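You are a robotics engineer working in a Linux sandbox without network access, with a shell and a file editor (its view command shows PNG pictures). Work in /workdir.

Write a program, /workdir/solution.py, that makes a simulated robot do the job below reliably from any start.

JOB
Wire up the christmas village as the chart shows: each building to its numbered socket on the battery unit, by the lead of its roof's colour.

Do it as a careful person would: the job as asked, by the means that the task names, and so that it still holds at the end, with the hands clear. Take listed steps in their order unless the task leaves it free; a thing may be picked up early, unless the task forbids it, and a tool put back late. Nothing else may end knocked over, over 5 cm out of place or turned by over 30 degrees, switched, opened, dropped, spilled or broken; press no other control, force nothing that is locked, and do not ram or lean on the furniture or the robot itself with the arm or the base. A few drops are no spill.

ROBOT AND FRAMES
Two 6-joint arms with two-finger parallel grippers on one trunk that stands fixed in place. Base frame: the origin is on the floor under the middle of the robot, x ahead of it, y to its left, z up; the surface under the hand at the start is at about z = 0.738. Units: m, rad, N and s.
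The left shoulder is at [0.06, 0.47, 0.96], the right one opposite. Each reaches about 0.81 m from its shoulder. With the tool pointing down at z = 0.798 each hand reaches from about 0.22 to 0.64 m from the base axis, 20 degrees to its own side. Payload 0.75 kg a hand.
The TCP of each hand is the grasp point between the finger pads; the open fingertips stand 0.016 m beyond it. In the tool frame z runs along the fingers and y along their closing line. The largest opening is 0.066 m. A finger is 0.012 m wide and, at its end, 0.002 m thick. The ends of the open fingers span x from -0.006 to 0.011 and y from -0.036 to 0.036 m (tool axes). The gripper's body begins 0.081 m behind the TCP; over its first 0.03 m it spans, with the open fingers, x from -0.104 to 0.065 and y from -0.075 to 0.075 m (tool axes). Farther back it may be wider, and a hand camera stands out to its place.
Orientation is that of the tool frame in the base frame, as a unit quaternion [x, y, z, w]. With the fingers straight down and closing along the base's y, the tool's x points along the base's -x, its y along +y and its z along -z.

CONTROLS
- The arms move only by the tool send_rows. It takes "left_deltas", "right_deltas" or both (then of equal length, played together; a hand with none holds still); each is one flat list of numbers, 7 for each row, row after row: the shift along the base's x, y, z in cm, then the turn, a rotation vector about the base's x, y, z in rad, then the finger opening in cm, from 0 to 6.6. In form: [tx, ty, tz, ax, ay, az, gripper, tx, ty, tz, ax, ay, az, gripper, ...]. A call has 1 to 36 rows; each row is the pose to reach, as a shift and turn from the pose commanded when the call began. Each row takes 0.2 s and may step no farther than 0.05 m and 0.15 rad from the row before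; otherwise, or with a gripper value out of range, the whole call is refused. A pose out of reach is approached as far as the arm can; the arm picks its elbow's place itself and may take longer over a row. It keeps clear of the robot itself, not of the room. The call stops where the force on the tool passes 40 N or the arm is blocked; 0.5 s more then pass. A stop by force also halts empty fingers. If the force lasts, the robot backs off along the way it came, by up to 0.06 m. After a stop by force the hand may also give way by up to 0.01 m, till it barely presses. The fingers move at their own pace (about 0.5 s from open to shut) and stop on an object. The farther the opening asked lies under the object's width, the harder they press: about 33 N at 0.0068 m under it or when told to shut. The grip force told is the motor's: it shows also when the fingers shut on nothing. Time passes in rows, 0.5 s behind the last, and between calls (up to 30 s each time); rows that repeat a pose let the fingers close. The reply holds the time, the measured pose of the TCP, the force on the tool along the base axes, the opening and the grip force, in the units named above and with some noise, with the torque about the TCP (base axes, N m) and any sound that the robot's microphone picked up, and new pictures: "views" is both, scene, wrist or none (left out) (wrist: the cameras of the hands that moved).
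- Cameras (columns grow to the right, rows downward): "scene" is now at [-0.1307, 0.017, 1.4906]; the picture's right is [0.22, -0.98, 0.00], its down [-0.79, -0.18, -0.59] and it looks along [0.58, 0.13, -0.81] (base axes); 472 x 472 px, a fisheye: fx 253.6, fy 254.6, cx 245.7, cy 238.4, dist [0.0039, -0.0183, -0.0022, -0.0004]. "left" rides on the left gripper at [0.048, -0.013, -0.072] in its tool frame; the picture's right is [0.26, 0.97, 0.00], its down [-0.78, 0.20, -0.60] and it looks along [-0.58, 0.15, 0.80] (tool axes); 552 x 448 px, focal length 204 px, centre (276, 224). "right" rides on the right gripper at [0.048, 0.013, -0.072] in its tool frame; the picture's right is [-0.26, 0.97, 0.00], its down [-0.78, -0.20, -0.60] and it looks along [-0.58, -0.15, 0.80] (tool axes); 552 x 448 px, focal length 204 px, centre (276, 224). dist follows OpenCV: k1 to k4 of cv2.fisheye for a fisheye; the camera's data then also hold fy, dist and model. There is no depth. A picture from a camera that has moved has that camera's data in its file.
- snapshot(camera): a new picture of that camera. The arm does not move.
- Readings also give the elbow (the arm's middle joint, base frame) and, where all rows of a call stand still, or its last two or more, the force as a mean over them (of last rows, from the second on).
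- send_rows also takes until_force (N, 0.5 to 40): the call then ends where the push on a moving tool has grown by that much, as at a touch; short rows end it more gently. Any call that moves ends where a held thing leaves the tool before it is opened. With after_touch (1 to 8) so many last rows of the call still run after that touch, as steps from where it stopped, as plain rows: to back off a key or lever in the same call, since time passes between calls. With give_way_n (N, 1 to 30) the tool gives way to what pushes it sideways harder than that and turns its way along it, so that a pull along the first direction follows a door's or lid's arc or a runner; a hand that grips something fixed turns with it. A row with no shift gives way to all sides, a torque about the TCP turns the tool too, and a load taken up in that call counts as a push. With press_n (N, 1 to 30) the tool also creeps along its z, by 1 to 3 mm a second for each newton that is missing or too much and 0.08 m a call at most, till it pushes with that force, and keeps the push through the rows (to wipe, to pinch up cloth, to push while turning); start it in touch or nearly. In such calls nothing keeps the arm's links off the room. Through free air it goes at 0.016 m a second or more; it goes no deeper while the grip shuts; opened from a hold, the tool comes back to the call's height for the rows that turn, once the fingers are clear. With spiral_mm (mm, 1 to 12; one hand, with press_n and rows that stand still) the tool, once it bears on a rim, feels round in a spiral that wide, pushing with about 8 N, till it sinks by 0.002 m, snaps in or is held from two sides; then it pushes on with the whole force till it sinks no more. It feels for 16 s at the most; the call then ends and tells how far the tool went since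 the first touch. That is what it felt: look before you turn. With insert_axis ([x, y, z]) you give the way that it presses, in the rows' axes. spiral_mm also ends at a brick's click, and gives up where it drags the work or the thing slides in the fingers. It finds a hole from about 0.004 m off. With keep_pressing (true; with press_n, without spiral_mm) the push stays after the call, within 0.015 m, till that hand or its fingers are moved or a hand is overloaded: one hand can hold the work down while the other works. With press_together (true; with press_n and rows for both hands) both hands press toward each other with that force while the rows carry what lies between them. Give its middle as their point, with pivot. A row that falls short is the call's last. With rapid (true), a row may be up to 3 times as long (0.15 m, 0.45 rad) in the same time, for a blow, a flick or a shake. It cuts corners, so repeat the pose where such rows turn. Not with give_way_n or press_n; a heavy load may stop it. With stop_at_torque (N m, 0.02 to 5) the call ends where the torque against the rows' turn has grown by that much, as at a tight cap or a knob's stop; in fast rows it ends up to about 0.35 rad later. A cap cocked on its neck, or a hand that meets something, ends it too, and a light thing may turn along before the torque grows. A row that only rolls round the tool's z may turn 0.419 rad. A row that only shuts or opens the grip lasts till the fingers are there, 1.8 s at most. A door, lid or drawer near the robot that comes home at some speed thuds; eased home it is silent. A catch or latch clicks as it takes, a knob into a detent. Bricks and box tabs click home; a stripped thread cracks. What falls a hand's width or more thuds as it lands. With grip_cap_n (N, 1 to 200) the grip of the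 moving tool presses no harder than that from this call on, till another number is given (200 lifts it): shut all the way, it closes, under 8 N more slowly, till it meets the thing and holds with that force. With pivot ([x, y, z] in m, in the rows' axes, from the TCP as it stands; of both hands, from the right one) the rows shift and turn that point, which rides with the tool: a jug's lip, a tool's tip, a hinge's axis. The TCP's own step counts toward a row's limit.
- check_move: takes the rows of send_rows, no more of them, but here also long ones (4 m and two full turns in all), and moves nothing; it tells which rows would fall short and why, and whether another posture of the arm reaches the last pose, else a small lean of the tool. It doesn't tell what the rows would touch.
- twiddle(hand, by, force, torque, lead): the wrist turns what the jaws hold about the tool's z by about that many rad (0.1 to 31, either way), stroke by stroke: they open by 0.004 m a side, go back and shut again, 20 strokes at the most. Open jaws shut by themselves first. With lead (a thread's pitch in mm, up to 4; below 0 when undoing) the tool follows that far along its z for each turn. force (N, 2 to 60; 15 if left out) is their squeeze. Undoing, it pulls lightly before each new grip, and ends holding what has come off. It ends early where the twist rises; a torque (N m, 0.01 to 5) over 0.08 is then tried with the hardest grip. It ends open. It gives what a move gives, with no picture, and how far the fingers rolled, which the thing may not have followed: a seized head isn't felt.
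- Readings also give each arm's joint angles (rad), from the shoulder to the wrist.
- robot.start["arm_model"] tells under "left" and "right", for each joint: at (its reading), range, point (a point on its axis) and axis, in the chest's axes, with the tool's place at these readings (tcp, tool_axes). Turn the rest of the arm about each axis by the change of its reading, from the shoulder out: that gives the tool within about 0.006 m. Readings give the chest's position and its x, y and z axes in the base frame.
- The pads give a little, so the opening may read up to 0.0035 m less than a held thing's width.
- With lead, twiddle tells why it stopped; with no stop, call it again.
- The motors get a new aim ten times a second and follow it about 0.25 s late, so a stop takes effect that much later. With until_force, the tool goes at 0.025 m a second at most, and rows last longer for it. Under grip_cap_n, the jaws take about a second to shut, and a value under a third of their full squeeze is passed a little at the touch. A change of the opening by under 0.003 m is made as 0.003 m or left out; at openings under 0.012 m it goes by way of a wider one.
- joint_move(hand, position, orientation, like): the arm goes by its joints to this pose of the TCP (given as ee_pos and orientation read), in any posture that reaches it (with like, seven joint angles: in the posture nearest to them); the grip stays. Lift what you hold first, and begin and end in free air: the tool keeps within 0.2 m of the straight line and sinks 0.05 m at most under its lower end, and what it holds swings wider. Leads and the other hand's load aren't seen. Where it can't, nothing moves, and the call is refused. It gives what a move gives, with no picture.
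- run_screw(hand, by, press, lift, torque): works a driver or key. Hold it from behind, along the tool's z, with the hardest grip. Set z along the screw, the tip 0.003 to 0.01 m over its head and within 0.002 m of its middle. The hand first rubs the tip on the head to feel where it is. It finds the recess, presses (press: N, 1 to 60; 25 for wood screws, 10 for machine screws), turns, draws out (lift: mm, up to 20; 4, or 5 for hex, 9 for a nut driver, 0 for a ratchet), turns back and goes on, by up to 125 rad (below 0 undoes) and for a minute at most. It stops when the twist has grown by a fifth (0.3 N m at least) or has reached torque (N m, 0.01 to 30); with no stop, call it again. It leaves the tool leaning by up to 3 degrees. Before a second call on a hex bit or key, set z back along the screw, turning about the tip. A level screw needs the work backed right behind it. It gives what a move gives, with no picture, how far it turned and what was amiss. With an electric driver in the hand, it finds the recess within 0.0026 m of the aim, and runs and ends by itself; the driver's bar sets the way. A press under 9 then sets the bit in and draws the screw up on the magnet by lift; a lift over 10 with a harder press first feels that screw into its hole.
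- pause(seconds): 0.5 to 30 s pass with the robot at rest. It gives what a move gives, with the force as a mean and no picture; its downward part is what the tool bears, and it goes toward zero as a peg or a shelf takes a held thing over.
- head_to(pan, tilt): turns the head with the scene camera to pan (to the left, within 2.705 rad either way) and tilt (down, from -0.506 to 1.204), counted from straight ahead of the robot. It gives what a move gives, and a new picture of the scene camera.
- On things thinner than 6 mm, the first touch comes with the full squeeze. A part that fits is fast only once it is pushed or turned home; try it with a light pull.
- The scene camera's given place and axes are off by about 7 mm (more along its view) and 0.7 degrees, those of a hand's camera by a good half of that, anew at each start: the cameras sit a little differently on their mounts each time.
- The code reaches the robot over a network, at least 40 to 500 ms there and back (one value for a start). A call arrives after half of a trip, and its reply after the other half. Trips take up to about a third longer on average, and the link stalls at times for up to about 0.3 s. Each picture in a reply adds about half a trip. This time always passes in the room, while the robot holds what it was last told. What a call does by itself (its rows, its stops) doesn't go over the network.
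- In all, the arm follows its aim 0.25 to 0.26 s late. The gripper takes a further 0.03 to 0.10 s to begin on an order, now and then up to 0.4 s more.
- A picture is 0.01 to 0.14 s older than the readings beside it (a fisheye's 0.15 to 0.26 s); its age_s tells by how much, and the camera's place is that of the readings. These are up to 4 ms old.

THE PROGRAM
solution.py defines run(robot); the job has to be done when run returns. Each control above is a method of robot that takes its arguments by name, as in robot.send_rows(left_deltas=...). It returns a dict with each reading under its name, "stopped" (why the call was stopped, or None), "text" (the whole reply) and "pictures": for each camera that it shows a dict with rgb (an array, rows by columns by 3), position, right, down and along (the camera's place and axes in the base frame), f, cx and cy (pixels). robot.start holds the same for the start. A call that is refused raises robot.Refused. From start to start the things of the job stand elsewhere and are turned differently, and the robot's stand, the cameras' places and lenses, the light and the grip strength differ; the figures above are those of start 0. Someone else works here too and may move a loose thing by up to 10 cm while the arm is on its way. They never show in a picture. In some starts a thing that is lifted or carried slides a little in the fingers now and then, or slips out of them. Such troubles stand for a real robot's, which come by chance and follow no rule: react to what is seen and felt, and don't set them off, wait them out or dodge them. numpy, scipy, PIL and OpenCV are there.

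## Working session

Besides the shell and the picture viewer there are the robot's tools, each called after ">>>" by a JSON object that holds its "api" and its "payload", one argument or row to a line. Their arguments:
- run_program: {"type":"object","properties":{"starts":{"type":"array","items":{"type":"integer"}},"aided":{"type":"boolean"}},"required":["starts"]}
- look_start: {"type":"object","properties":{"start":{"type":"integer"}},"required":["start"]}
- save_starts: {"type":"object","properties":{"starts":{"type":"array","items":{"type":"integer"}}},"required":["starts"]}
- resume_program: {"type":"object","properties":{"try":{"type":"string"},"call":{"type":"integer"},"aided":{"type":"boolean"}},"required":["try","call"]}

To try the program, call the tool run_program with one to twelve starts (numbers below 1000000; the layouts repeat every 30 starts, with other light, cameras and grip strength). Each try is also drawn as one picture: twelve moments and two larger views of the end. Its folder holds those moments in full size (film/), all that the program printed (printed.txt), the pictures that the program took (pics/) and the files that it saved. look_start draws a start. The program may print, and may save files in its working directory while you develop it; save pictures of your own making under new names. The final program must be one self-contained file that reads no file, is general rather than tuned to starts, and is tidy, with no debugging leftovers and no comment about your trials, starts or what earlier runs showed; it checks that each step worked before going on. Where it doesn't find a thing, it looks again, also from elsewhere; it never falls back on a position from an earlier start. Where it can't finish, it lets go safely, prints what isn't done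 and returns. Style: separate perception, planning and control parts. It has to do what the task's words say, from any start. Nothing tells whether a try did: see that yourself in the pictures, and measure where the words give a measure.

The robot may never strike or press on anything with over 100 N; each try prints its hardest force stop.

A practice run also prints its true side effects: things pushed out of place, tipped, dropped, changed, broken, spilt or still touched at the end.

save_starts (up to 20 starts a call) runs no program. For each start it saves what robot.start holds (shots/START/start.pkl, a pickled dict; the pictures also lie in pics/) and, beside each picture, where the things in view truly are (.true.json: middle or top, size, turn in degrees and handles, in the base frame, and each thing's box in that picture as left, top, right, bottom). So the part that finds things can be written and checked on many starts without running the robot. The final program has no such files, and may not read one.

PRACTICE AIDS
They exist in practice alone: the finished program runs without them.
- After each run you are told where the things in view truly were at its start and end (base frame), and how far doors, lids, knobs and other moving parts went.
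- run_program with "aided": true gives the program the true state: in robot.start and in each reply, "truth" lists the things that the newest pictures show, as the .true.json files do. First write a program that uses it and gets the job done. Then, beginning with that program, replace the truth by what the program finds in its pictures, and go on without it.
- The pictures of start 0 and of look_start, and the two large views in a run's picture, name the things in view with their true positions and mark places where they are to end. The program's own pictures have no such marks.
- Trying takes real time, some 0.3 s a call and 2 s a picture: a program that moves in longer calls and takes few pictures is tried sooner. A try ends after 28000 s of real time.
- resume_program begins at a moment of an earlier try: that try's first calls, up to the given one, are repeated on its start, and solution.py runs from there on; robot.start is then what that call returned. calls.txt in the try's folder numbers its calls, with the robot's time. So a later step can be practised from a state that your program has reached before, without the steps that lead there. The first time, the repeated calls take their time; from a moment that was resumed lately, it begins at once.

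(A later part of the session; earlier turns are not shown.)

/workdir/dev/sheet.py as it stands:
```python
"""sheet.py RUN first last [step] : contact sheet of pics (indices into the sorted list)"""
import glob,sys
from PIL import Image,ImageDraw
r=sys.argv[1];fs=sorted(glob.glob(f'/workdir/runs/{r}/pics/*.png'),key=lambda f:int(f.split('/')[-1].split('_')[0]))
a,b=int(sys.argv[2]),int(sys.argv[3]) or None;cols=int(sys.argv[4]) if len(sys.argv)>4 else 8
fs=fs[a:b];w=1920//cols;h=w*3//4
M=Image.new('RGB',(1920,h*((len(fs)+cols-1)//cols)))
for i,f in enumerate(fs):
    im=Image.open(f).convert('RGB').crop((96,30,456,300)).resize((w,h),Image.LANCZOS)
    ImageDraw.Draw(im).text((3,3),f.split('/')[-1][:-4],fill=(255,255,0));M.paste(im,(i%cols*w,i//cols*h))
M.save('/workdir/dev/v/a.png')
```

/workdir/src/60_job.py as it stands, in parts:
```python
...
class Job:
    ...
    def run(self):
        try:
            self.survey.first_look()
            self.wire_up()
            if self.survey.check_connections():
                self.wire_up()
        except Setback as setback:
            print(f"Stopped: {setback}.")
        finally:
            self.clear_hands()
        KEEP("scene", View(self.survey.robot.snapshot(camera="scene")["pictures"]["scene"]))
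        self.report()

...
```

>>> {"api": "run_program", "payload": {
  "starts": [344,211,212,213,215,216,218,219,220,227,228,230]
}}

```text
start 344: the program ran to its end; ended at 1392 s after 800 calls; force stops 0; side effects: none; picture: runs/062_start344/film.png
truly, at the start (base frame, m): red lead middle [0.217, 0.283, 0.714]; red plug middle [0.296, 0.158, 0.749], turned -138.0 degrees; red plug middle [0.324, 0.183, 0.749], turned -136.0 degrees; blue lead middle [0.41, 0.427, 0.746]; blue plug middle [0.401, 0.282, 0.749], turned -176.0 degrees; blue plug middle [0.439, 0.288, 0.749], turned -170.0 degrees; yellow lead middle [0.46, 0.423, 0.746]; yellow plug middle [0.475, 0.28, 0.749], turned -175.0 degrees; yellow plug middle [0.51, 0.288, 0.749], turned -165.0 degrees; green lead middle [0.294, -0.154, 0.745]; green plug middle [0.294, -0.01, 0.749], turned -7.0 degrees; green plug middle [0.331, -0.014, 0.749], turned -7.0 degrees; orange lead middle [0.483, -0.27, 0.746]; orange plug middle [0.422, -0.143, 0.749], turned 15.0 degrees; orange plug middle [0.456, -0.126, 0.749], turned 15.0 degrees; purple lead middle [0.512, -0.256, 0.746]
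truly, at the end (base frame, m): red lead middle [0.511, 0.303, 0.789]; red plug middle [0.457, 0.104, 0.794], turned 114.0 degrees; red plug middle [0.592, 0.437, 0.775], turned 35.0 degrees; blue lead middle [0.536, 0.293, 0.794]; blue plug middle [0.581, 0.301, 0.775], turned 97.0 degrees; blue plug middle [0.431, 0.18, 0.793], turned -111.0 degrees; yellow lead middle [0.515, 0.162, 0.815]; yellow plug middle [0.483, 0.029, 0.793], turned 42.0 degrees; yellow plug middle [0.595, 0.182, 0.775], turned 96.0 degrees; green lead middle [0.512, 0.027, 0.82]; green plug middle [0.444, 0.142, 0.792], turned -172.0 degrees; green plug middle [0.604, 0.052, 0.775], turned 69.0 degrees; orange lead middle [0.559, -0.145, 0.798]; orange plug middle [0.496, -0.009, 0.793], turned 133.0 degrees; orange plug middle [0.596, -0.111, 0.775], turned 83.0 degrees; purple lead middle [0.553, -0.092, 0.786]
12 of 12 plugs are home in their sockets.

start 211: the program ran to its end; ended at 1523 s after 872 calls; force stops 0; side effects: none; picture: runs/062_start211/film.png
truly, at the start (base frame, m): red lead middle [0.264, 0.224, 0.746]; red plug middle [0.258, 0.065, 0.75], turned 171.0 degrees; blue lead middle [0.407, 0.24, 0.746]; blue plug middle [0.353, 0.122, 0.75], turned 138.0 degrees; blue plug middle [0.382, 0.096, 0.75], turned 138.0 degrees; yellow lead middle [0.46, 0.223, 0.746]; yellow plug middle [0.426, 0.083, 0.75], turned 173.0 degrees; yellow plug middle [0.462, 0.078, 0.75], turned 173.0 degrees; green lead middle [0.29, -0.464, 0.746]; green plug middle [0.27, -0.321, 0.75], turned 16.0 degrees; orange lead middle [0.351, -0.429, 0.746]; orange plug middle [0.322, -0.288, 0.75], turned 4.0 degrees; orange plug middle [0.359, -0.286, 0.75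], turned 1.0 degrees; purple lead middle [0.384, -0.487, 0.747]; purple plug middle [0.4, -0.344, 0.75], turned -12.0 degrees; purple plug middle [0.438, -0.325, 0.75], turned -12.0 degrees
truly, at the end (base frame, m): red lead middle [0.413, 0.12, 0.793]; red plug middle [0.383, -0.092, 0.794], turned 110.0 degrees; red plug middle [0.523, 0.256, 0.776], turned 103.0 degrees; blue lead middle [0.431, 0.106, 0.794]; blue plug middle [0.368, -0.014, 0.794], turned 63.0 degrees; blue plug middle [0.526, 0.088, 0.776], turned 102.0 degrees; yellow lead middle [0.45, -0.058, 0.797]; yellow plug middle [0.397, -0.171, 0.794], turned 80.0 degrees; yellow plug middle [0.52, -0.075, 0.776], turned 48.0 degrees; green lead middle [0.426, -0.198, 0.814]; green plug middle [0.375, -0.053, 0.794], turned 142.0 degrees; orange lead middle [0.436, -0.339, 0.792]; orange plug middle [0.404, -0.21, 0.795], turned 116.0 degrees; orange plug middle [0.497, -0.333, 0.776], turned 76.0 degrees; purple lead middle [0.437, -0.342, 0.776]; purple plug middle [0.39, -0.132, 0.794], turned 93.0 degrees
12 of 12 plugs are home in their sockets.

start 212: the program ran to its end; ended at 1367 s after 717 calls; force stops 0; side effects: none; picture: runs/062_start212/film.png
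truly, at the start (base frame, m): red lead middle [0.239, 0.278, 0.724]; red plug middle [0.289, 0.132, 0.746], turned -151.0 degrees; red plug middle [0.322, 0.15, 0.746], turned -151.0 degrees; blue lead middle [0.423, 0.413, 0.742]; blue plug middle [0.393, 0.272, 0.746], turned 174.0 degrees; blue plug middle [0.431, 0.27, 0.746], turned 176.0 degrees; yellow lead middle [0.494, 0.394, 0.742]; yellow plug middle [0.484, 0.25, 0.746], turned -173.0 degrees; yellow plug middle [0.521, 0.252, 0.746], turned -172.0 degrees; green lead middle [0.328, -0.264, 0.742]; green plug middle [0.305, -0.122, 0.746], turned 2.0 degrees; green plug middle [0.342, -0.121, 0.746], turned 2.0 degrees; orange lead middle [0.47, -0.257, 0.742]; orange plug middle [0.443, -0.115, 0.746], turned 3.0 degrees; orange plug middle [0.481, -0.113, 0.746], turned 3.0 degrees; purple lead middle [0.556, -0.269, 0.742]
truly, at the end (base frame, m): red lead middle [0.527, 0.273, 0.789]; red plug middle [0.469, 0.077, 0.79], turned -102.0 degrees; blue lead middle [0.509, 0.292, 0.782]; blue plug middle [0.483, 0.156, 0.79], turned 69.0 degrees; blue plug middle [0.578, 0.316, 0.772], turned 109.0 degrees; yellow lead middle [0.491, 0.136, 0.8]; yellow plug middle [0.455, -0.002, 0.79], turned 32.0 degrees; yellow plug middle [0.564, 0.163, 0.772], turned 77.0 degrees; green lead middle [0.526, 0.021, 0.812]; green plug middle [0.476, 0.116, 0.791], turned 86.0 degrees; green plug middle [0.612, 0.023, 0.772], turned 15.0 degrees; orange lead middle [0.519, -0.158, 0.788]; orange plug middle [0.448, -0.041, 0.789], turned 146.0 degrees; orange plug middle [0.604, -0.138, 0.772], turned 105.0 degrees; purple lead middle [0.575, -0.149, 0.788]; purple plug middle [0.462, 0.037, 0.79], turned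 99.0 degrees
12 of 12 plugs are home in their sockets.

start 213: the program ran to its end; ended at 1178 s after 667 calls; force stops 0; side effects: none; picture: runs/062_start213/film.png
truly, at the start (base frame, m): red lead middle [0.317, 0.194, 0.742]; red plug middle [0.228, 0.064, 0.745], turned 150.0 degrees; red plug middle [0.259, 0.045, 0.746], turned 150.0 degrees; blue lead middle [0.355, 0.301, 0.742]; blue plug middle [0.341, 0.157, 0.746], turned -174.0 degrees; blue plug middle [0.388, 0.162, 0.745], turned 175.0 degrees; yellow lead middle [0.457, 0.257, 0.742]; yellow plug middle [0.435, 0.114, 0.745], turned 178.0 degrees; yellow plug middle [0.472, 0.113, 0.745], turned 178.0 degrees; green lead middle [0.234, -0.389, 0.742]; green plug middle [0.26, -0.247, 0.745], turned -18.0 degrees; green plug middle [0.296, -0.259, 0.745], turned -18.0 degrees; orange lead middle [0.329, -0.268, 0.742]; orange plug middle [0.242, -0.152, 0.745], turned 23.0 degrees; orange plug middle [0.277, -0.137, 0.746], turned 23.0 degrees; purple lead middle [0.449, -0.385, 0.742]
truly, at the end (base frame, m): red lead middle [0.496, 0.124, 0.801]; red plug middle [0.391, -0.034, 0.789], turned 79.0 degrees; blue lead middle [0.49, 0.143, 0.782]; blue plug middle [0.404, 0.044, 0.789], turned 47.0 degrees; blue plug middle [0.554, 0.14, 0.772], turned 86.0 degrees; yellow lead middle [0.449, 0.011, 0.804]; yellow plug middle [0.378, -0.113, 0.789], turned 17.0 degrees; yellow plug middle [0.511, 0.012, 0.771], turned 66.0 degrees; green lead middle [0.466, -0.118, 0.776]; green plug middle [0.398, 0.005, 0.789], turned 139.0 degrees; green plug middle [0.534, -0.126, 0.771], turned 95.0 degrees; orange lead middle [0.438, -0.276, 0.786]; orange plug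 middle [0.372, -0.153, 0.789], turned 86.0 degrees; orange plug middle [0.531, -0.272, 0.771], turned 84.0 degrees; purple lead middle [0.421, -0.279, 0.784]; purple plug middle [0.385, -0.074, 0.789], turned 94.0 degrees
12 of 12 plugs are home in their sockets.

start 215: the program ran to its end; ended at 1351 s after 668 calls; force stops 0; side effects: none; picture: runs/062_start215/film.png
truly, at the start (base frame, m): red lead middle [0.359, 0.335, 0.739]; red plug middle [0.294, 0.189, 0.742], turned 169.0 degrees; red plug middle [0.335, 0.177, 0.742], turned 164.0 degrees; blue lead middle [0.292, 0.226, 0.738]; blue plug middle [0.301, 0.083, 0.742], turned -170.0 degrees; blue plug middle [0.339, 0.09, 0.742], turned -170.0 degrees; yellow lead middle [0.449, 0.351, 0.739]; yellow plug middle [0.461, 0.208, 0.742], turned -168.0 degrees; yellow plug middle [0.498, 0.215, 0.742], turned -168.0 degrees; green lead middle [0.382, -0.359, 0.738]; green plug middle [0.333, -0.223, 0.742], turned 13.0 degrees; green plug middle [0.369, -0.216, 0.742], turned 13.0 degrees; orange lead middle [0.446, -0.34, 0.738]; orange plug middle [0.417, -0.2, 0.742], turned 3.0 degrees; orange plug middle [0.454, -0.196, 0.742], turned 3.0 degrees; purple lead middle [0.558, -0.335, 0.738]
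truly, at the end (base frame, m): red lead middle [0.518, 0.186, 0.789]; red plug middle [0.562, 0.377, 0.768], turned -30.0 degrees; red plug middle [0.468, 0.009, 0.786], turned -43.0 degrees; blue lead middle [0.537, 0.232, 0.794]; blue plug middle [0.491, 0.086, 0.786], turned 87.0 degrees; blue plug middle [0.566, 0.225, 0.768], turned 108.0 degrees; yellow lead middle [0.497, 0.078, 0.791]; yellow plug middle [0.447, -0.068, 0.787], turned 31.0 degrees; yellow plug middle [0.579, 0.101, 0.768], turned 102.0 degrees; green lead middle [0.532, -0.09, 0.782]; green plug middle [0.48, 0.048, 0.786], turned 107.0 degrees; green plug middle [0.607, -0.069, 0.768], turned 110.0 degrees; orange lead middle [0.52, -0.23, 0.786]; orange plug middle [0.436, -0.106, 0.786], turned 114.0 degrees; orange plug middle [0.603, -0.211, 0.768], turned 93.0 degrees; purple lead middle [0.53, -0.23, 0.766]
12 of 12 plugs are home in their sockets.

start 216: the program ran to its end; ended at 1091 s after 653 calls; force stops 0; side effects: none; picture: runs/062_start216/film.png
truly, at the start (base frame, m): red lead middle [0.441, 0.33, 0.743]; red plug middle [0.33, 0.216, 0.746], turned 143.0 degrees; red plug middle [0.361, 0.195, 0.746], turned 142.0 degrees; blue lead middle [0.341, 0.253, 0.743]; blue plug middle [0.327, 0.114, 0.746], turned 178.0 degrees; blue plug middle [0.366, 0.113, 0.746], turned 178.0 degrees; yellow lead middle [0.504, 0.326, 0.742]; yellow plug middle [0.483, 0.176, 0.746], turned 176.0 degrees; yellow plug middle [0.523, 0.19, 0.746], turned 176.0 degrees; green lead middle [0.234, -0.314, 0.74]; green plug middle [0.268, -0.174, 0.746], turned -22.0 degrees; green plug middle [0.303, -0.188, 0.746], turned -22.0 degrees; orange lead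 middle [0.366, -0.34, 0.742]; orange plug middle [0.343, -0.198, 0.746], turned 2.0 degrees; orange plug middle [0.381, -0.197, 0.746], turned 2.0 degrees; purple lead middle [0.47, -0.36, 0.742]
truly, at the end (base frame, m): red lead middle [0.499, 0.22, 0.791]; red plug middle [0.446, 0.011, 0.789], turned 82.0 degrees; red plug middle [0.58, 0.361, 0.771], turned 104.0 degrees; blue lead middle [0.509, 0.22, 0.784]; blue plug middle [0.462, 0.089, 0.79], turned 68.0 degrees; blue plug middle [0.596, 0.208, 0.772], turned 101.0 degrees; yellow lead middle [0.493, 0.054, 0.812]; yellow plug middle [0.43, -0.068, 0.79], turned 36.0 degrees; yellow plug middle [0.601, 0.051, 0.772], turned 85.0 degrees; green lead middle [0.493, -0.087, 0.829]; green plug middle [0.454, 0.05, 0.791], turned 103.0 degrees; green plug middle [0.594, -0.076, 0.772], turned 106.0 degrees; orange lead middle [0.489, -0.227, 0.789]; orange plug middle [0.422, -0.107, 0.79], turned 125.0 degrees; orange plug middle [0.576, -0.225, 0.772], turned 83.0 degrees; purple lead middle [0.47, -0.235, 0.783]
12 of 12 plugs are home in their sockets.

start 218: the program ran to its end; ended at 1057 s after 664 calls; force stops 0; side effects: none; picture: runs/062_start218/film.png
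truly, at the start (base frame, m): red lead middle [0.274, 0.246, 0.748]; red plug middle [0.23, 0.094, 0.752], turned 171.0 degrees; red plug middle [0.267, 0.088, 0.752], turned 171.0 degrees; blue lead middle [0.412, 0.334, 0.748]; blue plug middle [0.353, 0.202, 0.752], turned 162.0 degrees; blue plug middle [0.389, 0.191, 0.752], turned 162.0 degrees; yellow lead middle [0.463, 0.358, 0.748]; yellow plug middle [0.439, 0.218, 0.752], turned 173.0 degrees; yellow plug middle [0.475, 0.212, 0.752], turned 178.0 degrees; green lead middle [0.268, -0.276, 0.748]; green plug middle [0.244, -0.134, 0.752], turned 2.0 degrees; green plug middle [0.282, -0.133, 0.752], turned 2.0 degrees; orange lead middle [0.378, -0.37, 0.748]; orange plug middle [0.366, -0.227, 0.752], turned -3.0 degrees; orange plug middle [0.404, -0.229, 0.752], turned -3.0 degrees; purple lead middle [0.465, -0.378, 0.748]
truly, at the end (base frame, m): red lead middle [0.458, 0.189, 0.794]; red plug middle [0.4, -0.012, 0.796], turned 73.0 degrees; red plug middle [0.558, 0.331, 0.777], turned 105.0 degrees; blue lead middle [0.511, 0.168, 0.808]; blue plug middle [0.412, 0.068, 0.795], turned 37.0 degrees; blue plug middle [0.537, 0.186, 0.777], turned 136.0 degrees; yellow lead middle [0.489, 0.06, 0.823]; yellow plug middle [0.389, -0.09, 0.795], turned 32.0 degrees; yellow plug middle [0.532, 0.066, 0.777], turned 79.0 degrees; green lead middle [0.468, -0.083, 0.793]; green plug middle [0.406, 0.028, 0.795], turned 109.0 degrees; green plug middle [0.496, -0.052, 0.778], turned 159.0 degrees; orange lead middle [0.448, -0.244, 0.789]; orange plug middle [0.55, -0.228, 0.778], turned 77.0 degrees; orange plug middle [0.383, -0.13, 0.795], turned 54.0 degrees; purple lead middle [0.433, -0.257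, 0.783]
12 of 12 plugs are home in their sockets.

start 219: the program ran to its end; ended at 1360 s after 662 calls; force stops 0; side effects: none; picture: runs/062_start219/film.png
truly, at the start (base frame, m): red lead middle [0.345, 0.151, 0.74]; red plug middle [0.239, 0.033, 0.744], turned 145.0 degrees; red plug middle [0.269, 0.011, 0.744], turned 145.0 degrees; blue lead middle [0.303, 0.265, 0.74]; blue plug middle [0.279, 0.123, 0.744], turned 178.0 degrees; blue plug middle [0.317, 0.122, 0.744], turned 179.0 degrees; yellow lead middle [0.463, 0.277, 0.74]; yellow plug middle [0.428, 0.137, 0.744], turned 173.0 degrees; yellow plug middle [0.464, 0.133, 0.744], turned 173.0 degrees; green lead middle [0.236, -0.389, 0.74]; green plug middle [0.223, -0.246, 0.744], turned -2.0 degrees; green plug middle [0.261, -0.247, 0.744], turned -2.0 degrees; orange lead middle [0.377, -0.396, 0.741]; orange plug middle [0.358, -0.248, 0.744], turned -2.0 degrees; orange plug middle [0.39, -0.26, 0.744], turned -5.0 degrees; purple lead middle [0.373, -0.449, 0.741]
truly, at the end (base frame, m): red lead middle [0.451, 0.156, 0.79]; red plug middle [0.396, -0.046, 0.787], turned 78.0 degrees; red plug middle [0.561, 0.284, 0.77], turned 119.0 degrees; blue lead middle [0.457, 0.152, 0.786]; blue plug middle [0.387, 0.033, 0.788], turned 50.0 degrees; blue plug middle [0.531, 0.123, 0.77], turned 95.0 degrees; yellow lead middle [0.477, -0.019, 0.785]; yellow plug middle [0.405, -0.126, 0.787], turned 0.0 degrees; yellow plug middle [0.499, -0.004, 0.77], turned 16.0 degrees; green lead middle [0.456, -0.142, 0.81]; green plug middle [0.392, -0.006, 0.787], turned 110.0 degrees; green plug middle [0.554, -0.145, 0.77], turned 97.0 degrees; orange lead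 middle [0.47, -0.287, 0.774]; orange plug middle [0.41, -0.165, 0.788], turned 127.0 degrees; purple lead middle [0.452, -0.285, 0.777]; purple plug middle [0.401, -0.086, 0.787], turned 92.0 degrees
12 of 12 plugs are home in their sockets.

start 220: the program ran to its end; ended at 1207 s after 646 calls; force stops 0; side effects: none; picture: runs/062_start220/film.png
truly, at the start (base frame, m): red lead middle [0.385, 0.411, 0.744]; red plug middle [0.272, 0.3, 0.748], turned 143.0 degrees; red plug middle [0.302, 0.276, 0.748], turned 138.0 degrees; blue lead middle [0.352, 0.394, 0.745]; blue plug middle [0.351, 0.247, 0.748], turned -176.0 degrees; blue plug middle [0.417, 0.263, 0.748], turned -166.0 degrees; yellow lead middle [0.506, 0.437, 0.744]; yellow plug middle [0.468, 0.305, 0.748], turned 155.0 degrees; yellow plug middle [0.501, 0.29, 0.748], turned 155.0 degrees; green lead middle [0.333, -0.229, 0.745]; green plug middle [0.28, -0.093, 0.748], turned 13.0 degrees; green plug middle [0.315, -0.088, 0.748], turned 10.0 degrees; orange lead middle [0.308, -0.232, 0.744]; orange plug middle [0.382, -0.109, 0.748], turned -33.0 degrees; orange plug middle [0.412, -0.132, 0.748], turned -35.0 degrees; purple lead middle [0.481, -0.279, 0.744]
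truly, at the end (base frame, m): red lead middle [0.477, 0.306, 0.791]; blue lead middle [0.491, 0.305, 0.786]; blue plug middle [0.583, 0.294, 0.773], turned 92.0 degrees; yellow lead middle [0.514, 0.146, 0.793]; yellow plug middle [0.57, 0.176, 0.774], turned 85.0 degrees; green lead middle [0.486, -0.007, 0.793]; green plug middle [0.583, 0.001, 0.774], turned 122.0 degrees; orange lead middle [0.481, -0.105, 0.776]; orange plug middle [0.551, -0.134, 0.774], turned 92.0 degrees; purple lead middle [0.509, -0.142, 0.777]; purple plug middle [0.597, -0.283, 0.773], turned 81.0 degrees; model bakery middle [0.605, 0.444, 0.797], turned -91.0 degrees
12 of 12 plugs are home in their sockets.

start 227: the program ran to its end; ended at 1184 s after 691 calls; force stops 0; side effects: none; picture: runs/062_start227/film.png
truly, at the start (base frame, m): red lead middle [0.283, 0.269, 0.733]; red plug middle [0.26, 0.112, 0.737], turned 178.0 degrees; red plug middle [0.298, 0.111, 0.737], turned 178.0 degrees; blue lead middle [0.368, 0.165, 0.733]; blue plug middle [0.315, 0.029, 0.737], turned -170.0 degrees; blue plug middle [0.353, 0.035, 0.737], turned -170.0 degrees; yellow lead middle [0.53, 0.251, 0.733]; yellow plug middle [0.485, 0.114, 0.737], turned 169.0 degrees; yellow plug middle [0.521, 0.107, 0.737], turned 169.0 degrees; green lead middle [0.302, -0.266, 0.733]; green plug middle [0.304, -0.121, 0.737], turned -8.0 degrees; green plug middle [0.341, -0.127, 0.737], turned -7.0 degrees; orange lead middle [0.32, -0.433, 0.734]; orange plug middle [0.364, -0.293, 0.737], turned -28.0 degrees; orange plug middle [0.402, -0.316, 0.737], turned -27.0 degrees; purple lead middle [0.304, -0.355, 0.734]
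truly, at the end (base frame, m): red lead middle [0.522, 0.158, 0.779]; red plug middle [0.434, -0.036, 0.78], turned 85.0 degrees; red plug middle [0.641, 0.28, 0.762], turned 37.0 degrees; blue lead middle [0.516, 0.156, 0.772]; blue plug middle [0.436, 0.044, 0.782], turned 84.0 degrees; blue plug middle [0.572, 0.119, 0.762], turned 91.0 degrees; yellow lead middle [0.518, -0.013, 0.778]; yellow plug middle [0.433, -0.116, 0.78], turned -5.0 degrees; yellow plug middle [0.543, 0.0, 0.762], turned 22.0 degrees; green lead middle [0.454, -0.127, 0.798]; green plug middle [0.435, 0.004, 0.781], turned 115.0 degrees; green plug middle [0.534, -0.137, 0.762], turned 85.0 degrees; orange lead middle [0.469, -0.287, 0.778]; orange plug middle [0.433, -0.156, 0.78], turned 135.0 degrees; purple lead middle [0.44, -0.28, 0.765]; purple plug middle [0.434, -0.076, 0.781], turned 93.0 degrees
12 of 12 plugs are home in their sockets.

start 228: the program ran to its end; ended at 1382 s after 764 calls; force stops 0; side effects: none; picture: runs/062_start228/film.png
truly, at the start (base frame, m): red lead middle [0.341, 0.39, 0.741]; red plug middle [0.301, 0.234, 0.744], turned 171.0 degrees; red plug middle [0.345, 0.233, 0.744], turned 178.0 degrees; blue lead middle [0.371, 0.285, 0.74]; blue plug middle [0.285, 0.171, 0.744], turned 158.0 degrees; blue plug middle [0.318, 0.15, 0.744], turned 150.0 degrees; yellow lead middle [0.467, 0.418, 0.74]; yellow plug middle [0.483, 0.275, 0.744], turned -166.0 degrees; yellow plug middle [0.519, 0.284, 0.744], turned -166.0 degrees; green lead middle [0.282, -0.251, 0.74]; green plug middle [0.276, -0.107, 0.744], turned -5.0 degrees; green plug middle [0.314, -0.11, 0.744], turned -5.0 degrees; orange lead middle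 [0.422, -0.319, 0.74]; orange plug middle [0.4, -0.177, 0.744], turned 1.0 degrees; orange plug middle [0.438, -0.176, 0.744], turned 1.0 degrees; purple lead middle [0.501, -0.26, 0.74]
truly, at the end (base frame, m): red lead middle [0.498, 0.282, 0.778]; red plug middle [0.426, 0.083, 0.788], turned 82.0 degrees; red plug middle [0.583, 0.43, 0.77], turned 126.0 degrees; blue lead middle [0.511, 0.221, 0.786]; blue plug middle [0.433, 0.162, 0.788], turned 90.0 degrees; blue plug middle [0.584, 0.289, 0.77], turned -134.0 degrees; yellow lead middle [0.443, 0.144, 0.787]; yellow plug middle [0.533, 0.134, 0.77], turned 44.0 degrees; yellow plug middle [0.419, 0.003, 0.788], turned 106.0 degrees; green lead middle [0.486, -0.019, 0.804]; green plug middle [0.43, 0.122, 0.788], turned 141.0 degrees; green plug middle [0.582, -0.027, 0.77], turned 109.0 degrees; orange lead middle [0.495, -0.176, 0.786]; orange plug middle [0.415, -0.037, 0.788], turned 81.0 degrees; orange plug middle [0.571, -0.152, 0.771], turned 89.0 degrees; purple lead middle [0.494, -0.141, 0.775]
12 of 12 plugs are home in their sockets.

start 230: the program ran to its end; ended at 2879 s after 1479 calls; force stops 0; side effects: none; picture: runs/062_start230/film.png
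truly, at the start (base frame, m): red lead middle [0.425, 0.209, 0.751]; red plug middle [0.325, 0.084, 0.754], turned 150.0 degrees; red plug middle [0.359, 0.066, 0.754], turned 148.0 degrees; blue lead middle [0.414, 0.298, 0.751]; blue plug middle [0.391, 0.154, 0.755], turned 175.0 degrees; blue plug middle [0.431, 0.155, 0.754], turned 175.0 degrees; yellow lead middle [0.487, 0.282, 0.751]; yellow plug middle [0.486, 0.138, 0.754], turned -175.0 degrees; yellow plug middle [0.523, 0.143, 0.754], turned -173.0 degrees; green lead middle [0.286, -0.284, 0.748]; green plug middle [0.347, -0.153, 0.754], turned -33.0 degrees; green plug middle [0.378, -0.174, 0.754], turned -33.0 degrees; orange lead middle [0.402, -0.39, 0.75]; orange plug middle [0.418, -0.247, 0.754], turned -14.0 degrees; orange plug middle [0.455, -0.256, 0.754], turned -14.0 degrees; purple lead middle [0.503, -0.434, 0.75]
truly, at the end (base frame, m): red lead middle [0.447, 0.191, 0.752]; blue lead middle [0.417, 0.294, 0.751]; yellow lead middle [0.497, 0.191, 0.753]; green lead middle [0.521, -0.122, 0.828]; orange lead middle [0.525, -0.273, 0.796]; orange plug middle [0.468, -0.141, 0.799], turned 124.0 degrees; purple lead middle [0.534, -0.269, 0.782]; purple plug middle [0.628, -0.412, 0.78], turned 77.0 degrees; model bakery middle [0.586, 0.326, 0.803], turned -98.0 degrees
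Not done: the red lead at the building (not begun).
Not done: the red lead at the battery unit (not begun).
Not done: the yellow lead at the building (no loose yellow plug was found).
Not done: the yellow lead at the battery unit (no loose yellow plug was found).
Not done: the blue lead at the building (not begun).
Not done: the blue lead at the battery unit (not begun).
6 of 12 plugs are home in their sockets.
```

```bash
cd /workdir; python - <<'EOF'
import glob,os
calls=[l.split() for l in open('runs/062_start230/calls.txt') if l[0].isdigit()]
t=[float(c[1]) for c in calls if c[3] in('snapshot','head_to')]
fs=sorted(glob.glob('runs/062_start230/pics/*.png'),key=lambda f:int(f.split('/')[-1].split('_')[0]))
print(len(t),len(fs));off=len(fs)-len(t)
s=''.join(f.split('_')[-1][0] for f in fs);print(s)
a=s.index('l',70);print(a,t[a-off])
os.system(f'python dev/sheet.py 062_start230 {a} {a+40} 10')
EOF
```

```text
379 382
slrssrrrrrrrrrrrrrrlllllllllllllllllrrrlllrrrlllrrrrlllllrrrrrrrrrrrrrrrrrrrrrrrrrrrrrrrrrllllllllrrlllrrrrrrrrrrllllllllllllllllllllllllllllllrrllllllllrrlrrrrrrrrrrlllllllllrlllrrrrrrrrrrlllllllllrlllrrrrrrrrrrlllllllllrlllrrrrrrrrrrrrrrrrrrrrrrrrrrlllllllllllllllllllllllllllllllllrllllllllllllrlrllrrrrrrrrrllllrllllrrlrlllrrrrrrrllllrllllrrlrlllrrrrrrrllllrllllrrlrlllrrrrrrrrr
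90 616.1
```

View /workdir/dev/v/a.png

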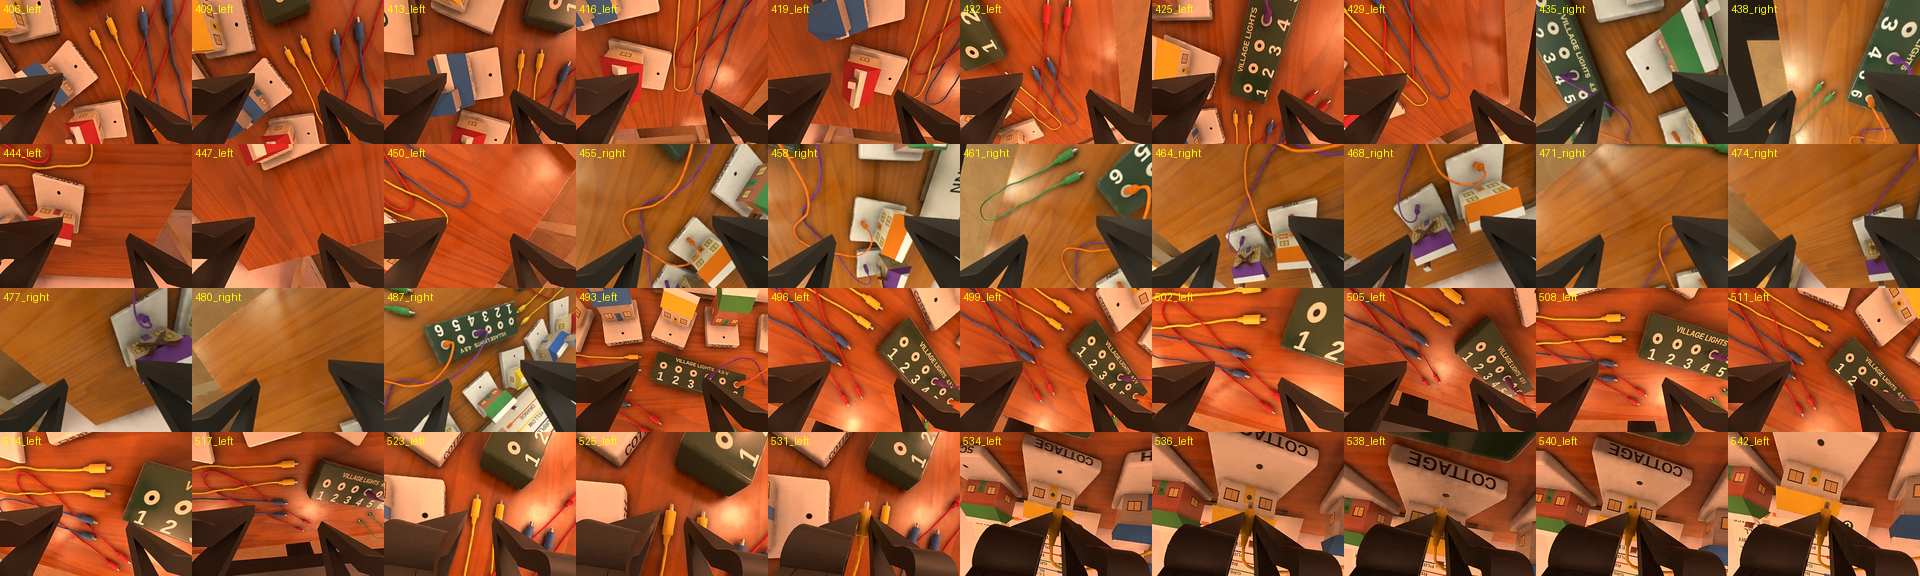

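```bash
cd /workdir; cat src/34_plugs.py
```

```text
# ----------------------------------------------------------------------------
# Perception: the plugs
# ----------------------------------------------------------------------------

def plug_outline(sides=12, shoulder=(0.0052,) * 2, sleeve=0.0042):
    """Points round a plug's coloured part: x toward the pin, y, a rim's height, the outward x and y."""
    def rim(x, y):
        return x, y, np.sqrt(PLUG_RADIUS**2 - y**2), np.sign(x), 0

    half = ([(x, PLUG_RADIUS, 0, 0, 1) for x in np.linspace(-0.0115, 0.0115, sides)]
            + [(x, sleeve + 0.15 * (x + BODY_HALF), 0, 0, 1) for x in np.linspace(-0.0215, -0.0155, 5)]
            + [rim(BODY_HALF, y) for y in np.linspace(0.0005, 0.0048, 5)]
            + [rim(-BODY_HALF, y) for y in shoulder])
    return np.vstack([half, np.multiply(half, [1, -1, 1, 1, -1])])


# The last column tells where along the plug its own colour is sampled for each point.
OUTLINE = np.array([[*row, 0.3 * row[0]] for row in plug_outline()])
OUTLINE_IN_HAND = np.array([[*row, row[0] - 0.003 * row[3]] for row in plug_outline() if not -0.012 < row[0] < 0.007])
OUTLINE_STANDING = np.array([[*row, row[0] - 0.003 * row[3]]
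                             for row in plug_outline(6, (0.0044, 0.0048, 0.0052) * 4, 0.0036)])
FAINT, LIKELY, SURE = 0.04, 0.15, 0.6       # scores of plugs
SCATTER = np.vstack([np.zeros(5), np.random.default_rng(0).uniform(-1, 1, (300, 5))])


def outline_scores(view, camera, outline, middles, axes, gap):
    """How well a view shows a plug's outline at each of many poses, given in the same frame as the camera."""
    x, y, rim, out_x, out_y, core_x = outline.T
    middles, axes = camera.to_local(middles), axes @ camera.R
    behind = np.sum(middles * axes, -1, keepdims=True)
    facing = unit(behind * axes - middles)
    frames = np.stack([axes, np.cross(facing, axes), facing], 1)
    z = rim * np.sign((x + behind) * out_x)
    outer, inner, core = (
        sample(view.tint, view.lens.pixels(middles[:, None] + np.stack(np.broadcast_arrays(*spot, z), -1) @ frames))
        for spot in [(x + gap * out_x, y + gap * out_y), (x - gap * out_x, y - gap * out_y), (core_x, 0.3 * y)])
    outside, inside = np.linalg.norm(outer - core, axis=-1), np.linalg.norm(inner - core, axis=-1)
    return np.mean((outside - inside) / (outside + inside + 0.1), -1)


def loose_plug_scores(views, middles, axes, gap):
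    """How well the views show a whole plug, with its bare pin, at each of many poses."""
    spine, total = np.array([-0.019, -0.008, 0, 0.008, 0.0165, 0.0185, 0.0205]), 0
    for view in views:
        vivid = sample(view.vividness, view.pixels(middles[:, None] + spine[:, None] * axes[:, None]))
        bare = ramp(vivid[:, spine > BODY_HALF].mean(1) / (vivid[:, spine < BODY_HALF].mean(1) + 0.01), 1, 0)
        total += 0.75 * outline_scores(view, view.camera, OUTLINE, middles, axes, gap) + 0.25 * bare
    return total / len(views)


def fit_plug(scoring, guess, shifts, swings, gaps):
    """Move a plug onto its picture in ever finer steps.

    The rows of shifts (up to three) and swings (up to two) tell how far its middle and axis may move.
    """
    middle, axis, scale = guess.middle, guess.axis, 1.0
    for gap in gaps:
        middles = middle + scale * SCATTER[:, :len(shifts)] @ shifts
        axes = unit(axis + scale * SCATTER[:, 3:3 + len(swings)] @ swings)
        scores = scoring(middles, axes, gap)
        best = np.argsort(-scores)[:4]
        middle, axis, scale = middles[best].mean(0), unit(axes[best].mean(0)), scale * 0.55
    return Plug(guess.colour, middle, axis, float(scores[best].mean()))


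def portrait(view, plug):
    """A plug's picture, and how far each cell of it lies toward the pin and to the side."""
    facing = np.cross(plug.axis, np.cross(view.camera.p - plug.middle, plug.axis))
    patch = Patch(view, Pose(plug.middle, frame_from(facing, plug.axis)), 0.03, 0.03, 0.001)
    return patch, *patch.stencil(0.0295)


def judged(view, plug):
    """The plug with its colour, and a score from 0 to 1 for a plain, vivid body, a sleeve and a bare pin."""
    patch, x, y = portrait(view, plug)
    body = (abs(x) < 0.0105) & (abs(y) < 0.0035)
    pin, sleeve = ((abs(x - at) < 0.003) & (abs(y) < 0.0015) for at in (0.0195, -0.0185))
    flanks = [(abs(x) < 0.012) & (abs(y - side) < 0.0025) for side in (-0.01, 0.01)]
    ratio = patch.rgb / view.white
    tones, vivid, colour = tone(ratio), abs(chroma(ratio)), np.median(ratio[body], 0)
    name, unlike = colour_name(colour), np.linalg.norm(tones - tone(colour), axis=-1)
    proud = min(np.linalg.norm(tones[pin] - np.median(tones[np.roll(pin, side, 1)], 0), axis=-1).mean()
                for side in (-6, 6))
    cues = [ramp(plug.score, 0.35, 0.55) * ramp(plug.score, -0.2, 0.8),
            ramp(np.ptp(colour) / np.ptp(COLOURS[name]), 0.48, 0.66),
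            ramp(colour.sum() / sum(COLOURS[name]), 0.35, 0.58, 0.2),
            ramp(min(np.median(unlike[flank]) for flank in flanks), 0.12, 0.3),
            ramp(np.percentile(unlike[body], 60), 0.56, 0.3, 0.2),
            ramp(np.percentile(unlike[sleeve], 30), 0.62, 0.35, 0.4),
            ramp(np.percentile(vivid[pin], 30) / (np.median(vivid[body]) + 0.01), 1.05, 0.42, 0.15),
            ramp(proud, 0.05, 0.3, 0.2)]
    return Plug(name, plug.middle, plug.axis, float(np.prod(cues)), view.camera.p)


def find_blobs(patch, white):
    """The places of coloured spots that are thicker than a cord."""
    ratio, ground = patch.rgb / white, cv2.medianBlur(patch.rgb.astype(np.uint8), 27) / white
    strength = np.maximum(np.linalg.norm(tone(ratio) - tone(ground), axis=-1),
                          0.6 * np.linalg.norm(tint(ratio) - tint(ground), axis=-1)) * (np.ptp(ratio, axis=-1) > 0.1)
    thick = cv2.morphologyEx(strength, cv2.MORPH_OPEN, cv2.getStructuringElement(cv2.MORPH_ELLIPSE, (5, 5)))
    return patch.place(peaks(cv2.GaussianBlur(thick, (0, 0), 3) * patch.seen, 0.06, 6))


def likeliest_plug(views, places, tilts=(0,)):
    """The likeliest plug about these places, in any direction; from one view alone it is taken to lie level there."""
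    grid = np.array(list(product(np.linspace(-0.016, 0.016, 9), (-0.003, 0, 0.003), [0])))
    turns = np.array([turn(UP * yaw) @ turn([0, tilt, 0]) for yaw in np.radians(range(0, 360, 15)) for tilt in tilts])
    shifts, axes = np.vstack(grid @ turns.transpose(0, 2, 1)), np.repeat(turns[..., 0], len(grid), 0)
    scoring, in_space = partial(loose_plug_scores, views), len(views) > 1
    scores = np.concatenate([scoring(place + shifts, axes, 0.0025) for place in places])
    middles, axes = np.vstack([place + shifts for place in places]), np.tile(axes, (len(places), 1))
    pixel = np.linalg.norm(places[0] - views[0].camera.p) / views[0].lens.focal[0]
    least, found = max(0.2, 0.6 * scores.max()), []
    while not found or (len(found) < (2 if found[0].score > SURE else 5) and scores.max() > least):
        guess = Plug(None, middles[scores.argmax()], axes[scores.argmax()])
        scores[(axes @ guess.axis > 0.5) & (np.linalg.norm(middles - guess.middle, axis=1) < 0.007)] = -1
        plug = fit_plug(scoring, guess, 0.004 * np.eye(3)[:2 + in_space],
                        0.25 * np.array([np.cross(UP, guess.axis), UP])[:1 + in_space],
                        np.linspace(0.0022, min(0.002, 1.15 * pixel), 4 + in_space))
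        verdicts = sorted((judged(view, plug) for view in views), key=lambda verdict: verdict.score)
        found.append(verdicts[(len(views) - 1) // 2])
    return max(found, key=lambda plug: plug.score)


def plug_in_space(views, seen):
    """From several views, a plug that was seen in one and may hang, lean or lie under cords."""
    down = seen.middle - seen.seen_from
    search = partial(likeliest_plug, places=[seen.middle + down * up / down[2] for up in np.arange(0, 0.07, 0.008)],
                     tilts=np.radians([0, 25, -25, 50, -50]))
    found = [replace(seen, score=0.0), search(views)]
    if found[1].score < SURE or found[1].colour != seen.colour:
        found.append(search([unveiled(view, seen.colour) for view in views]))
    return max((plug for plug in found if plug.colour == seen.colour), key=lambda plug: plug.score)


def resting_place(view, place, village):
    """Where a plug lies that is seen in the direction of this place; None if something upright is there."""
    eye = view.camera.p

    def on_ray(height):
        return eye + np.multiply.outer((height - eye[2]) / (place[2] - eye[2]), place - eye)

    top = max(flat.top for flat in village.flats() if flat.covers(on_ray(flat.top + PLUG_RADIUS)))
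    ray = on_ray(top + np.arange(PLUG_RADIUS, 0.09, 0.004))
    return ray[0] if all(block.distance(ray).min() > 0.003 for block in village.uprights()) else None


def in_plain_sight(view, places):
    """Whether a view looks steeply down on these places, and shows what is round them."""
    down = places - view.camera.p
    around = places[..., None, :] + 0.018 * np.array([heading(yaw) for yaw in np.arange(6) * np.pi / 3])
    return (np.linalg.norm(down[..., :2], axis=-1) < -down[..., 2]) & view.shows(around).all(-1)


def find_plugs(view, village):
    """The loose plugs under a hand's camera."""
    below = np.r_[view.camera.p[:2], village.table + PLUG_RADIUS]
    radius = view.camera.p[2] - below[2]
    found = []
    for blob in find_blobs(Patch(view, Pose(below), radius, radius, 0.0015), view.white):
        place = resting_place(view, blob, village) if in_plain_sight(view, blob) else None
        if place is not None:
            found.append(likeliest_plug([view], [place]))
    return [plug for plug in found if plug.score > FAINT
            and plug is max((other for other in found if np.linalg.norm(other.middle - plug.middle) < 0.011),
                            key=lambda other: other.score)]


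def refind_plug(view, plug):
    """A closer look at a lying plug that was seen before; None if it doesn't lie there any more."""
    across, scoring = np.cross(UP, plug.axis), partial(loose_plug_scores, [view])
    for buried, aside in product((False, True), (0, 0.008, -0.008)):
        found = likeliest_plug([unveiled(view, plug.colour) if buried else view], [plug.middle + aside * across])
        if found.colour == plug.colour and found.score > LIKELY and angle_between(found.axis, plug.axis) < 0.4:
            return found
    found = fit_plug(scoring, plug, 0.005 * np.eye(3)[:2], [0.1 * across], (0.002, 0.0016, 0.0012, 0.001))
    return found if found.score > 0.4 else None


def held_plug(view, mount, guess):
    """How far a plug of known slant sticks out of the fingers, in the tool's frame."""
    shifts = np.array([0.008 * guess.axis, [0, 0.0025, 0]])
    return fit_plug(partial(outline_scores, view, mount, OUTLINE_IN_HAND), guess, shifts,
                    np.zeros((0, 3)), (0.0015, 0.0012, 0.0009, 0.0007, 0.0006, 0.0006))
```

```bash
cd /workdir; grep -n "white" src/30_cameras.py src/32_unit.py src/33_buildings.py; sed -n '/^class View/,/^def sample/p' src/30_cameras.py | head -60; grep -n -A5 -E "^def (tone|tint|chroma|hue|colour_name|coloured)\(" src/30_cameras.py; sed -n 63,84p src/33_buildings.py; python - <<'EOF'
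from PIL import Image;import numpy as np
a=np.array(Image.open('/workdir/runs/062_start230/pics/493_left.png').convert('RGB')).astype(float)
for x,y in ((180,90),(290,100),(385,95)): print(a[y-3:y+3,x-3:x+3].mean((0,1)).round())
EOF
```

```text
src/30_cameras.py:6:    """Colours, given in shares of white, on a scale on which light and shade count for little."""
src/30_cameras.py:29:    """The lead colour that is nearest in hue to a colour, given in shares of white."""
src/30_cameras.py:34:    """Which of these colours, given in shares of white, are of a lead's colour."""
src/30_cameras.py:46:        self.white = np.full(3, 200.0)
src/30_cameras.py:111:    def white(self):
src/30_cameras.py:112:        return self.calibration.white
src/30_cameras.py:116:        return tint(self.rgb / self.white)
src/30_cameras.py:120:        return abs(chroma(self.rgb / self.white)).astype(np.float32)
src/32_unit.py:6:    """The dark green box with white marks, in a view of the whole table."""
src/32_unit.py:27:    """The places of the white rings round empty sockets."""
src/32_unit.py:36:def white_middle(view, frame, half_x, half_y):
src/32_unit.py:37:    """The middle of the white mark that lies in a window, or None if it isn't wholly there."""
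src/32_unit.py:64:            found["ring", number] = white_middle(view, Pose.level(ring, yaw), 0.0125 * scale, 0.014 * scale)
src/32_unit.py:65:            found["digit", number] = white_middle(view, Pose.level(digit, yaw), 0.0145 * scale, 0.015 * scale)
src/32_unit.py:77:def white_marks(patch, white):
src/32_unit.py:78:    """How much each cell looks like a white mark on a darker ground."""
src/32_unit.py:79:    pale = (patch.rgb / white).min(-1)
src/32_unit.py:86:    return white_marks(Patch(view, unit_pose, 0.044, 0.125, 0.0015), view.white)
src/32_unit.py:94:        marks, off = white_marks(patch, view.white), np.linalg.norm(patch.points - about.p, axis=-1)
src/33_buildings.py:6:    """The places of small, round, dark holes in something white, the clearest first."""
src/33_buildings.py:49:    white: np.ndarray
src/33_buildings.py:54:    """The buildings about a place on the bases' level: a hole in a white base, a roof behind it."""
src/33_buildings.py:58:        white = np.median(around.rgb, (0, 1))
src/33_buildings.py:59:        plain = np.abs(around.rgb - white).max(-1) < 0.15 * white.max()
src/33_buildings.py:60:        if (plain & around.seen).mean() < 0.72 or white.min() < 0.55 * white.max():
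src/33_buildings.py:65:        shares = {name: np.mean(coloured(slope.rgb / white, name) & slope.seen) for name in COLOURS}
src/33_buildings.py:67:            found.append(BuildingSeen(view, frame, white, max(shares, key=shares.get)))
src/33_buildings.py:75:    ratio, pale = cv2.blur(patch.rgb / paper, (9, 3)), paper / view.white
class View:
    """A picture and where it was taken from; a hand's view follows that hand's calibration."""

    def __init__(self, picture, calibration=None, angles=None, free=None):
        self.picture, self.rgb = picture, picture["rgb"].astype(np.float32)
        self.lens = Lens(picture)
        self.read = camera_pose(picture)
        self.calibration, self.angles = calibration, angles
        self.free = np.ones(self.rgb.shape[:2], np.uint8) if free is None else free

    @property
    def camera(self):
        if self.calibration is None:
            return self.read
        return self.calibration.true(self.angles, self.read) * self.calibration.mount

    @property
    def white(self):
        return self.calibration.white

    @cached_property
    def tint(self):
        return tint(self.rgb / self.white)

    @cached_property
    def vividness(self):
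        return abs(chroma(self.rgb / self.white)).astype(np.float32)

    def shows(self, points):
        columns, rows = np.moveaxis(np.clip(self.pixels(points) + 1.5, 0, self.lens.size + 1).astype(int), -1, 0)
        return np.pad(self.free, 1)[rows, columns] > 0

    def pixels(self, points):
        return self.lens.pixels(self.camera.to_local(points))


def sample(image, pixels, border=cv2.BORDER_REPLICATE):
5:def tone(ratio):
6-    """Colours, given in shares of white, on a scale on which light and shade count for little."""
7-    level = np.log(ratio + 0.07)
8-    return level - 0.55 * level.mean(-1, keepdims=True)
9-
10-
11:def chroma(ratio):
12-    """Colours as complex numbers: the angle is the hue, the size the vividness."""
13-    ratio = np.asarray(ratio)
14-    return ratio @ np.exp(2j * np.pi / 3 * np.arange(3)) / (ratio.max(-1) + 0.07)
15-
16-
17:def hue(ratio):
18-    return np.angle(chroma(ratio))
19-
20-
21:def tint(ratio):
22-    """Colours on a scale on which hue counts most, and gloss hardly at all."""
23-    wheel = chroma(ratio)
24-    wheel = 2 * wheel / np.maximum(abs(wheel), 0.3)
25-    return np.stack([wheel.real, wheel.imag, 0.6 * np.log(ratio.max(-1) + 0.07)], -1).astype(np.float32)
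26-
--
28:def colour_name(ratio):
29-    """The lead colour that is nearest in hue to a colour, given in shares of white."""
30-    return min(COLOURS, key=lambda name: abs(wrap(hue(ratio) - hue(COLOURS[name]))))
31-
32-
33:def coloured(ratio, name):
34-    """Which of these colours, given in shares of white, are of a lead's colour."""
35-    return ((abs(wrap(hue(ratio) - hue(COLOURS[name]))) < np.radians(25 if name in ("green", "purple") else 12))
36-            & (np.ptp(ratio, axis=-1) > 0.5 * np.ptp(COLOURS[name])))
37-
38-
        frame = Pose.level(hole, base_yaw(view, hole))
        slope = Patch(view, frame * Pose([0.044, 0, 0.064], turn([0, -np.pi / 4, 0])), 0.005, 0.034, 0.001)
        shares = {name: np.mean(coloured(slope.rgb / white, name) & slope.seen) for name in COLOURS}
        if slope.seen.mean() > 0.7 and max(shares.values()) > 0.12:
            found.append(BuildingSeen(view, frame, white, max(shares, key=shares.get)))
    return found


def read_chart(view, middle):
    """The colours of the chart's rows from socket 1 down, read off the drawn plugs and roofs, or None."""
    patch = Patch(view, Pose(middle, turn([0, -CHART_SLOPE, 0])), 0.24, 0.4, 0.002)
    paper = cv2.morphologyEx(patch.rgb, cv2.MORPH_CLOSE, np.ones((17, 17), np.uint8)) + 1
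    ratio, pale = cv2.blur(patch.rgb / paper, (9, 3)), paper / view.white
    spots = peaks(np.ptp(ratio, axis=-1) * patch.seen * (pale.min(-1) > 0.75 * pale.max(-1)), 0.12, 7)[:60]
    readings = Counter()
    for top, bottom in product(spots, spots):
        height, slant = top - bottom
        gaps = np.linalg.norm((np.linspace(top, bottom, SOCKETS)[:, None] - spots) * [1, 0.5], axis=-1)
        if 55 < height < 130 and abs(slant) < 0.35 * height and gaps.min(1).max() < 3.5:
            readings[tuple(colour_name(ratio[tuple(spot)]) for spot in spots[gaps.argmin(1)])] += 1
    return next((list(colours) for colours, count in readings.most_common()
                 if count > 1 and set(colours) == set(COLOURS)), None)
[87. 72. 72.]
[194. 127.  87.]
[177.  84.  46.]
```

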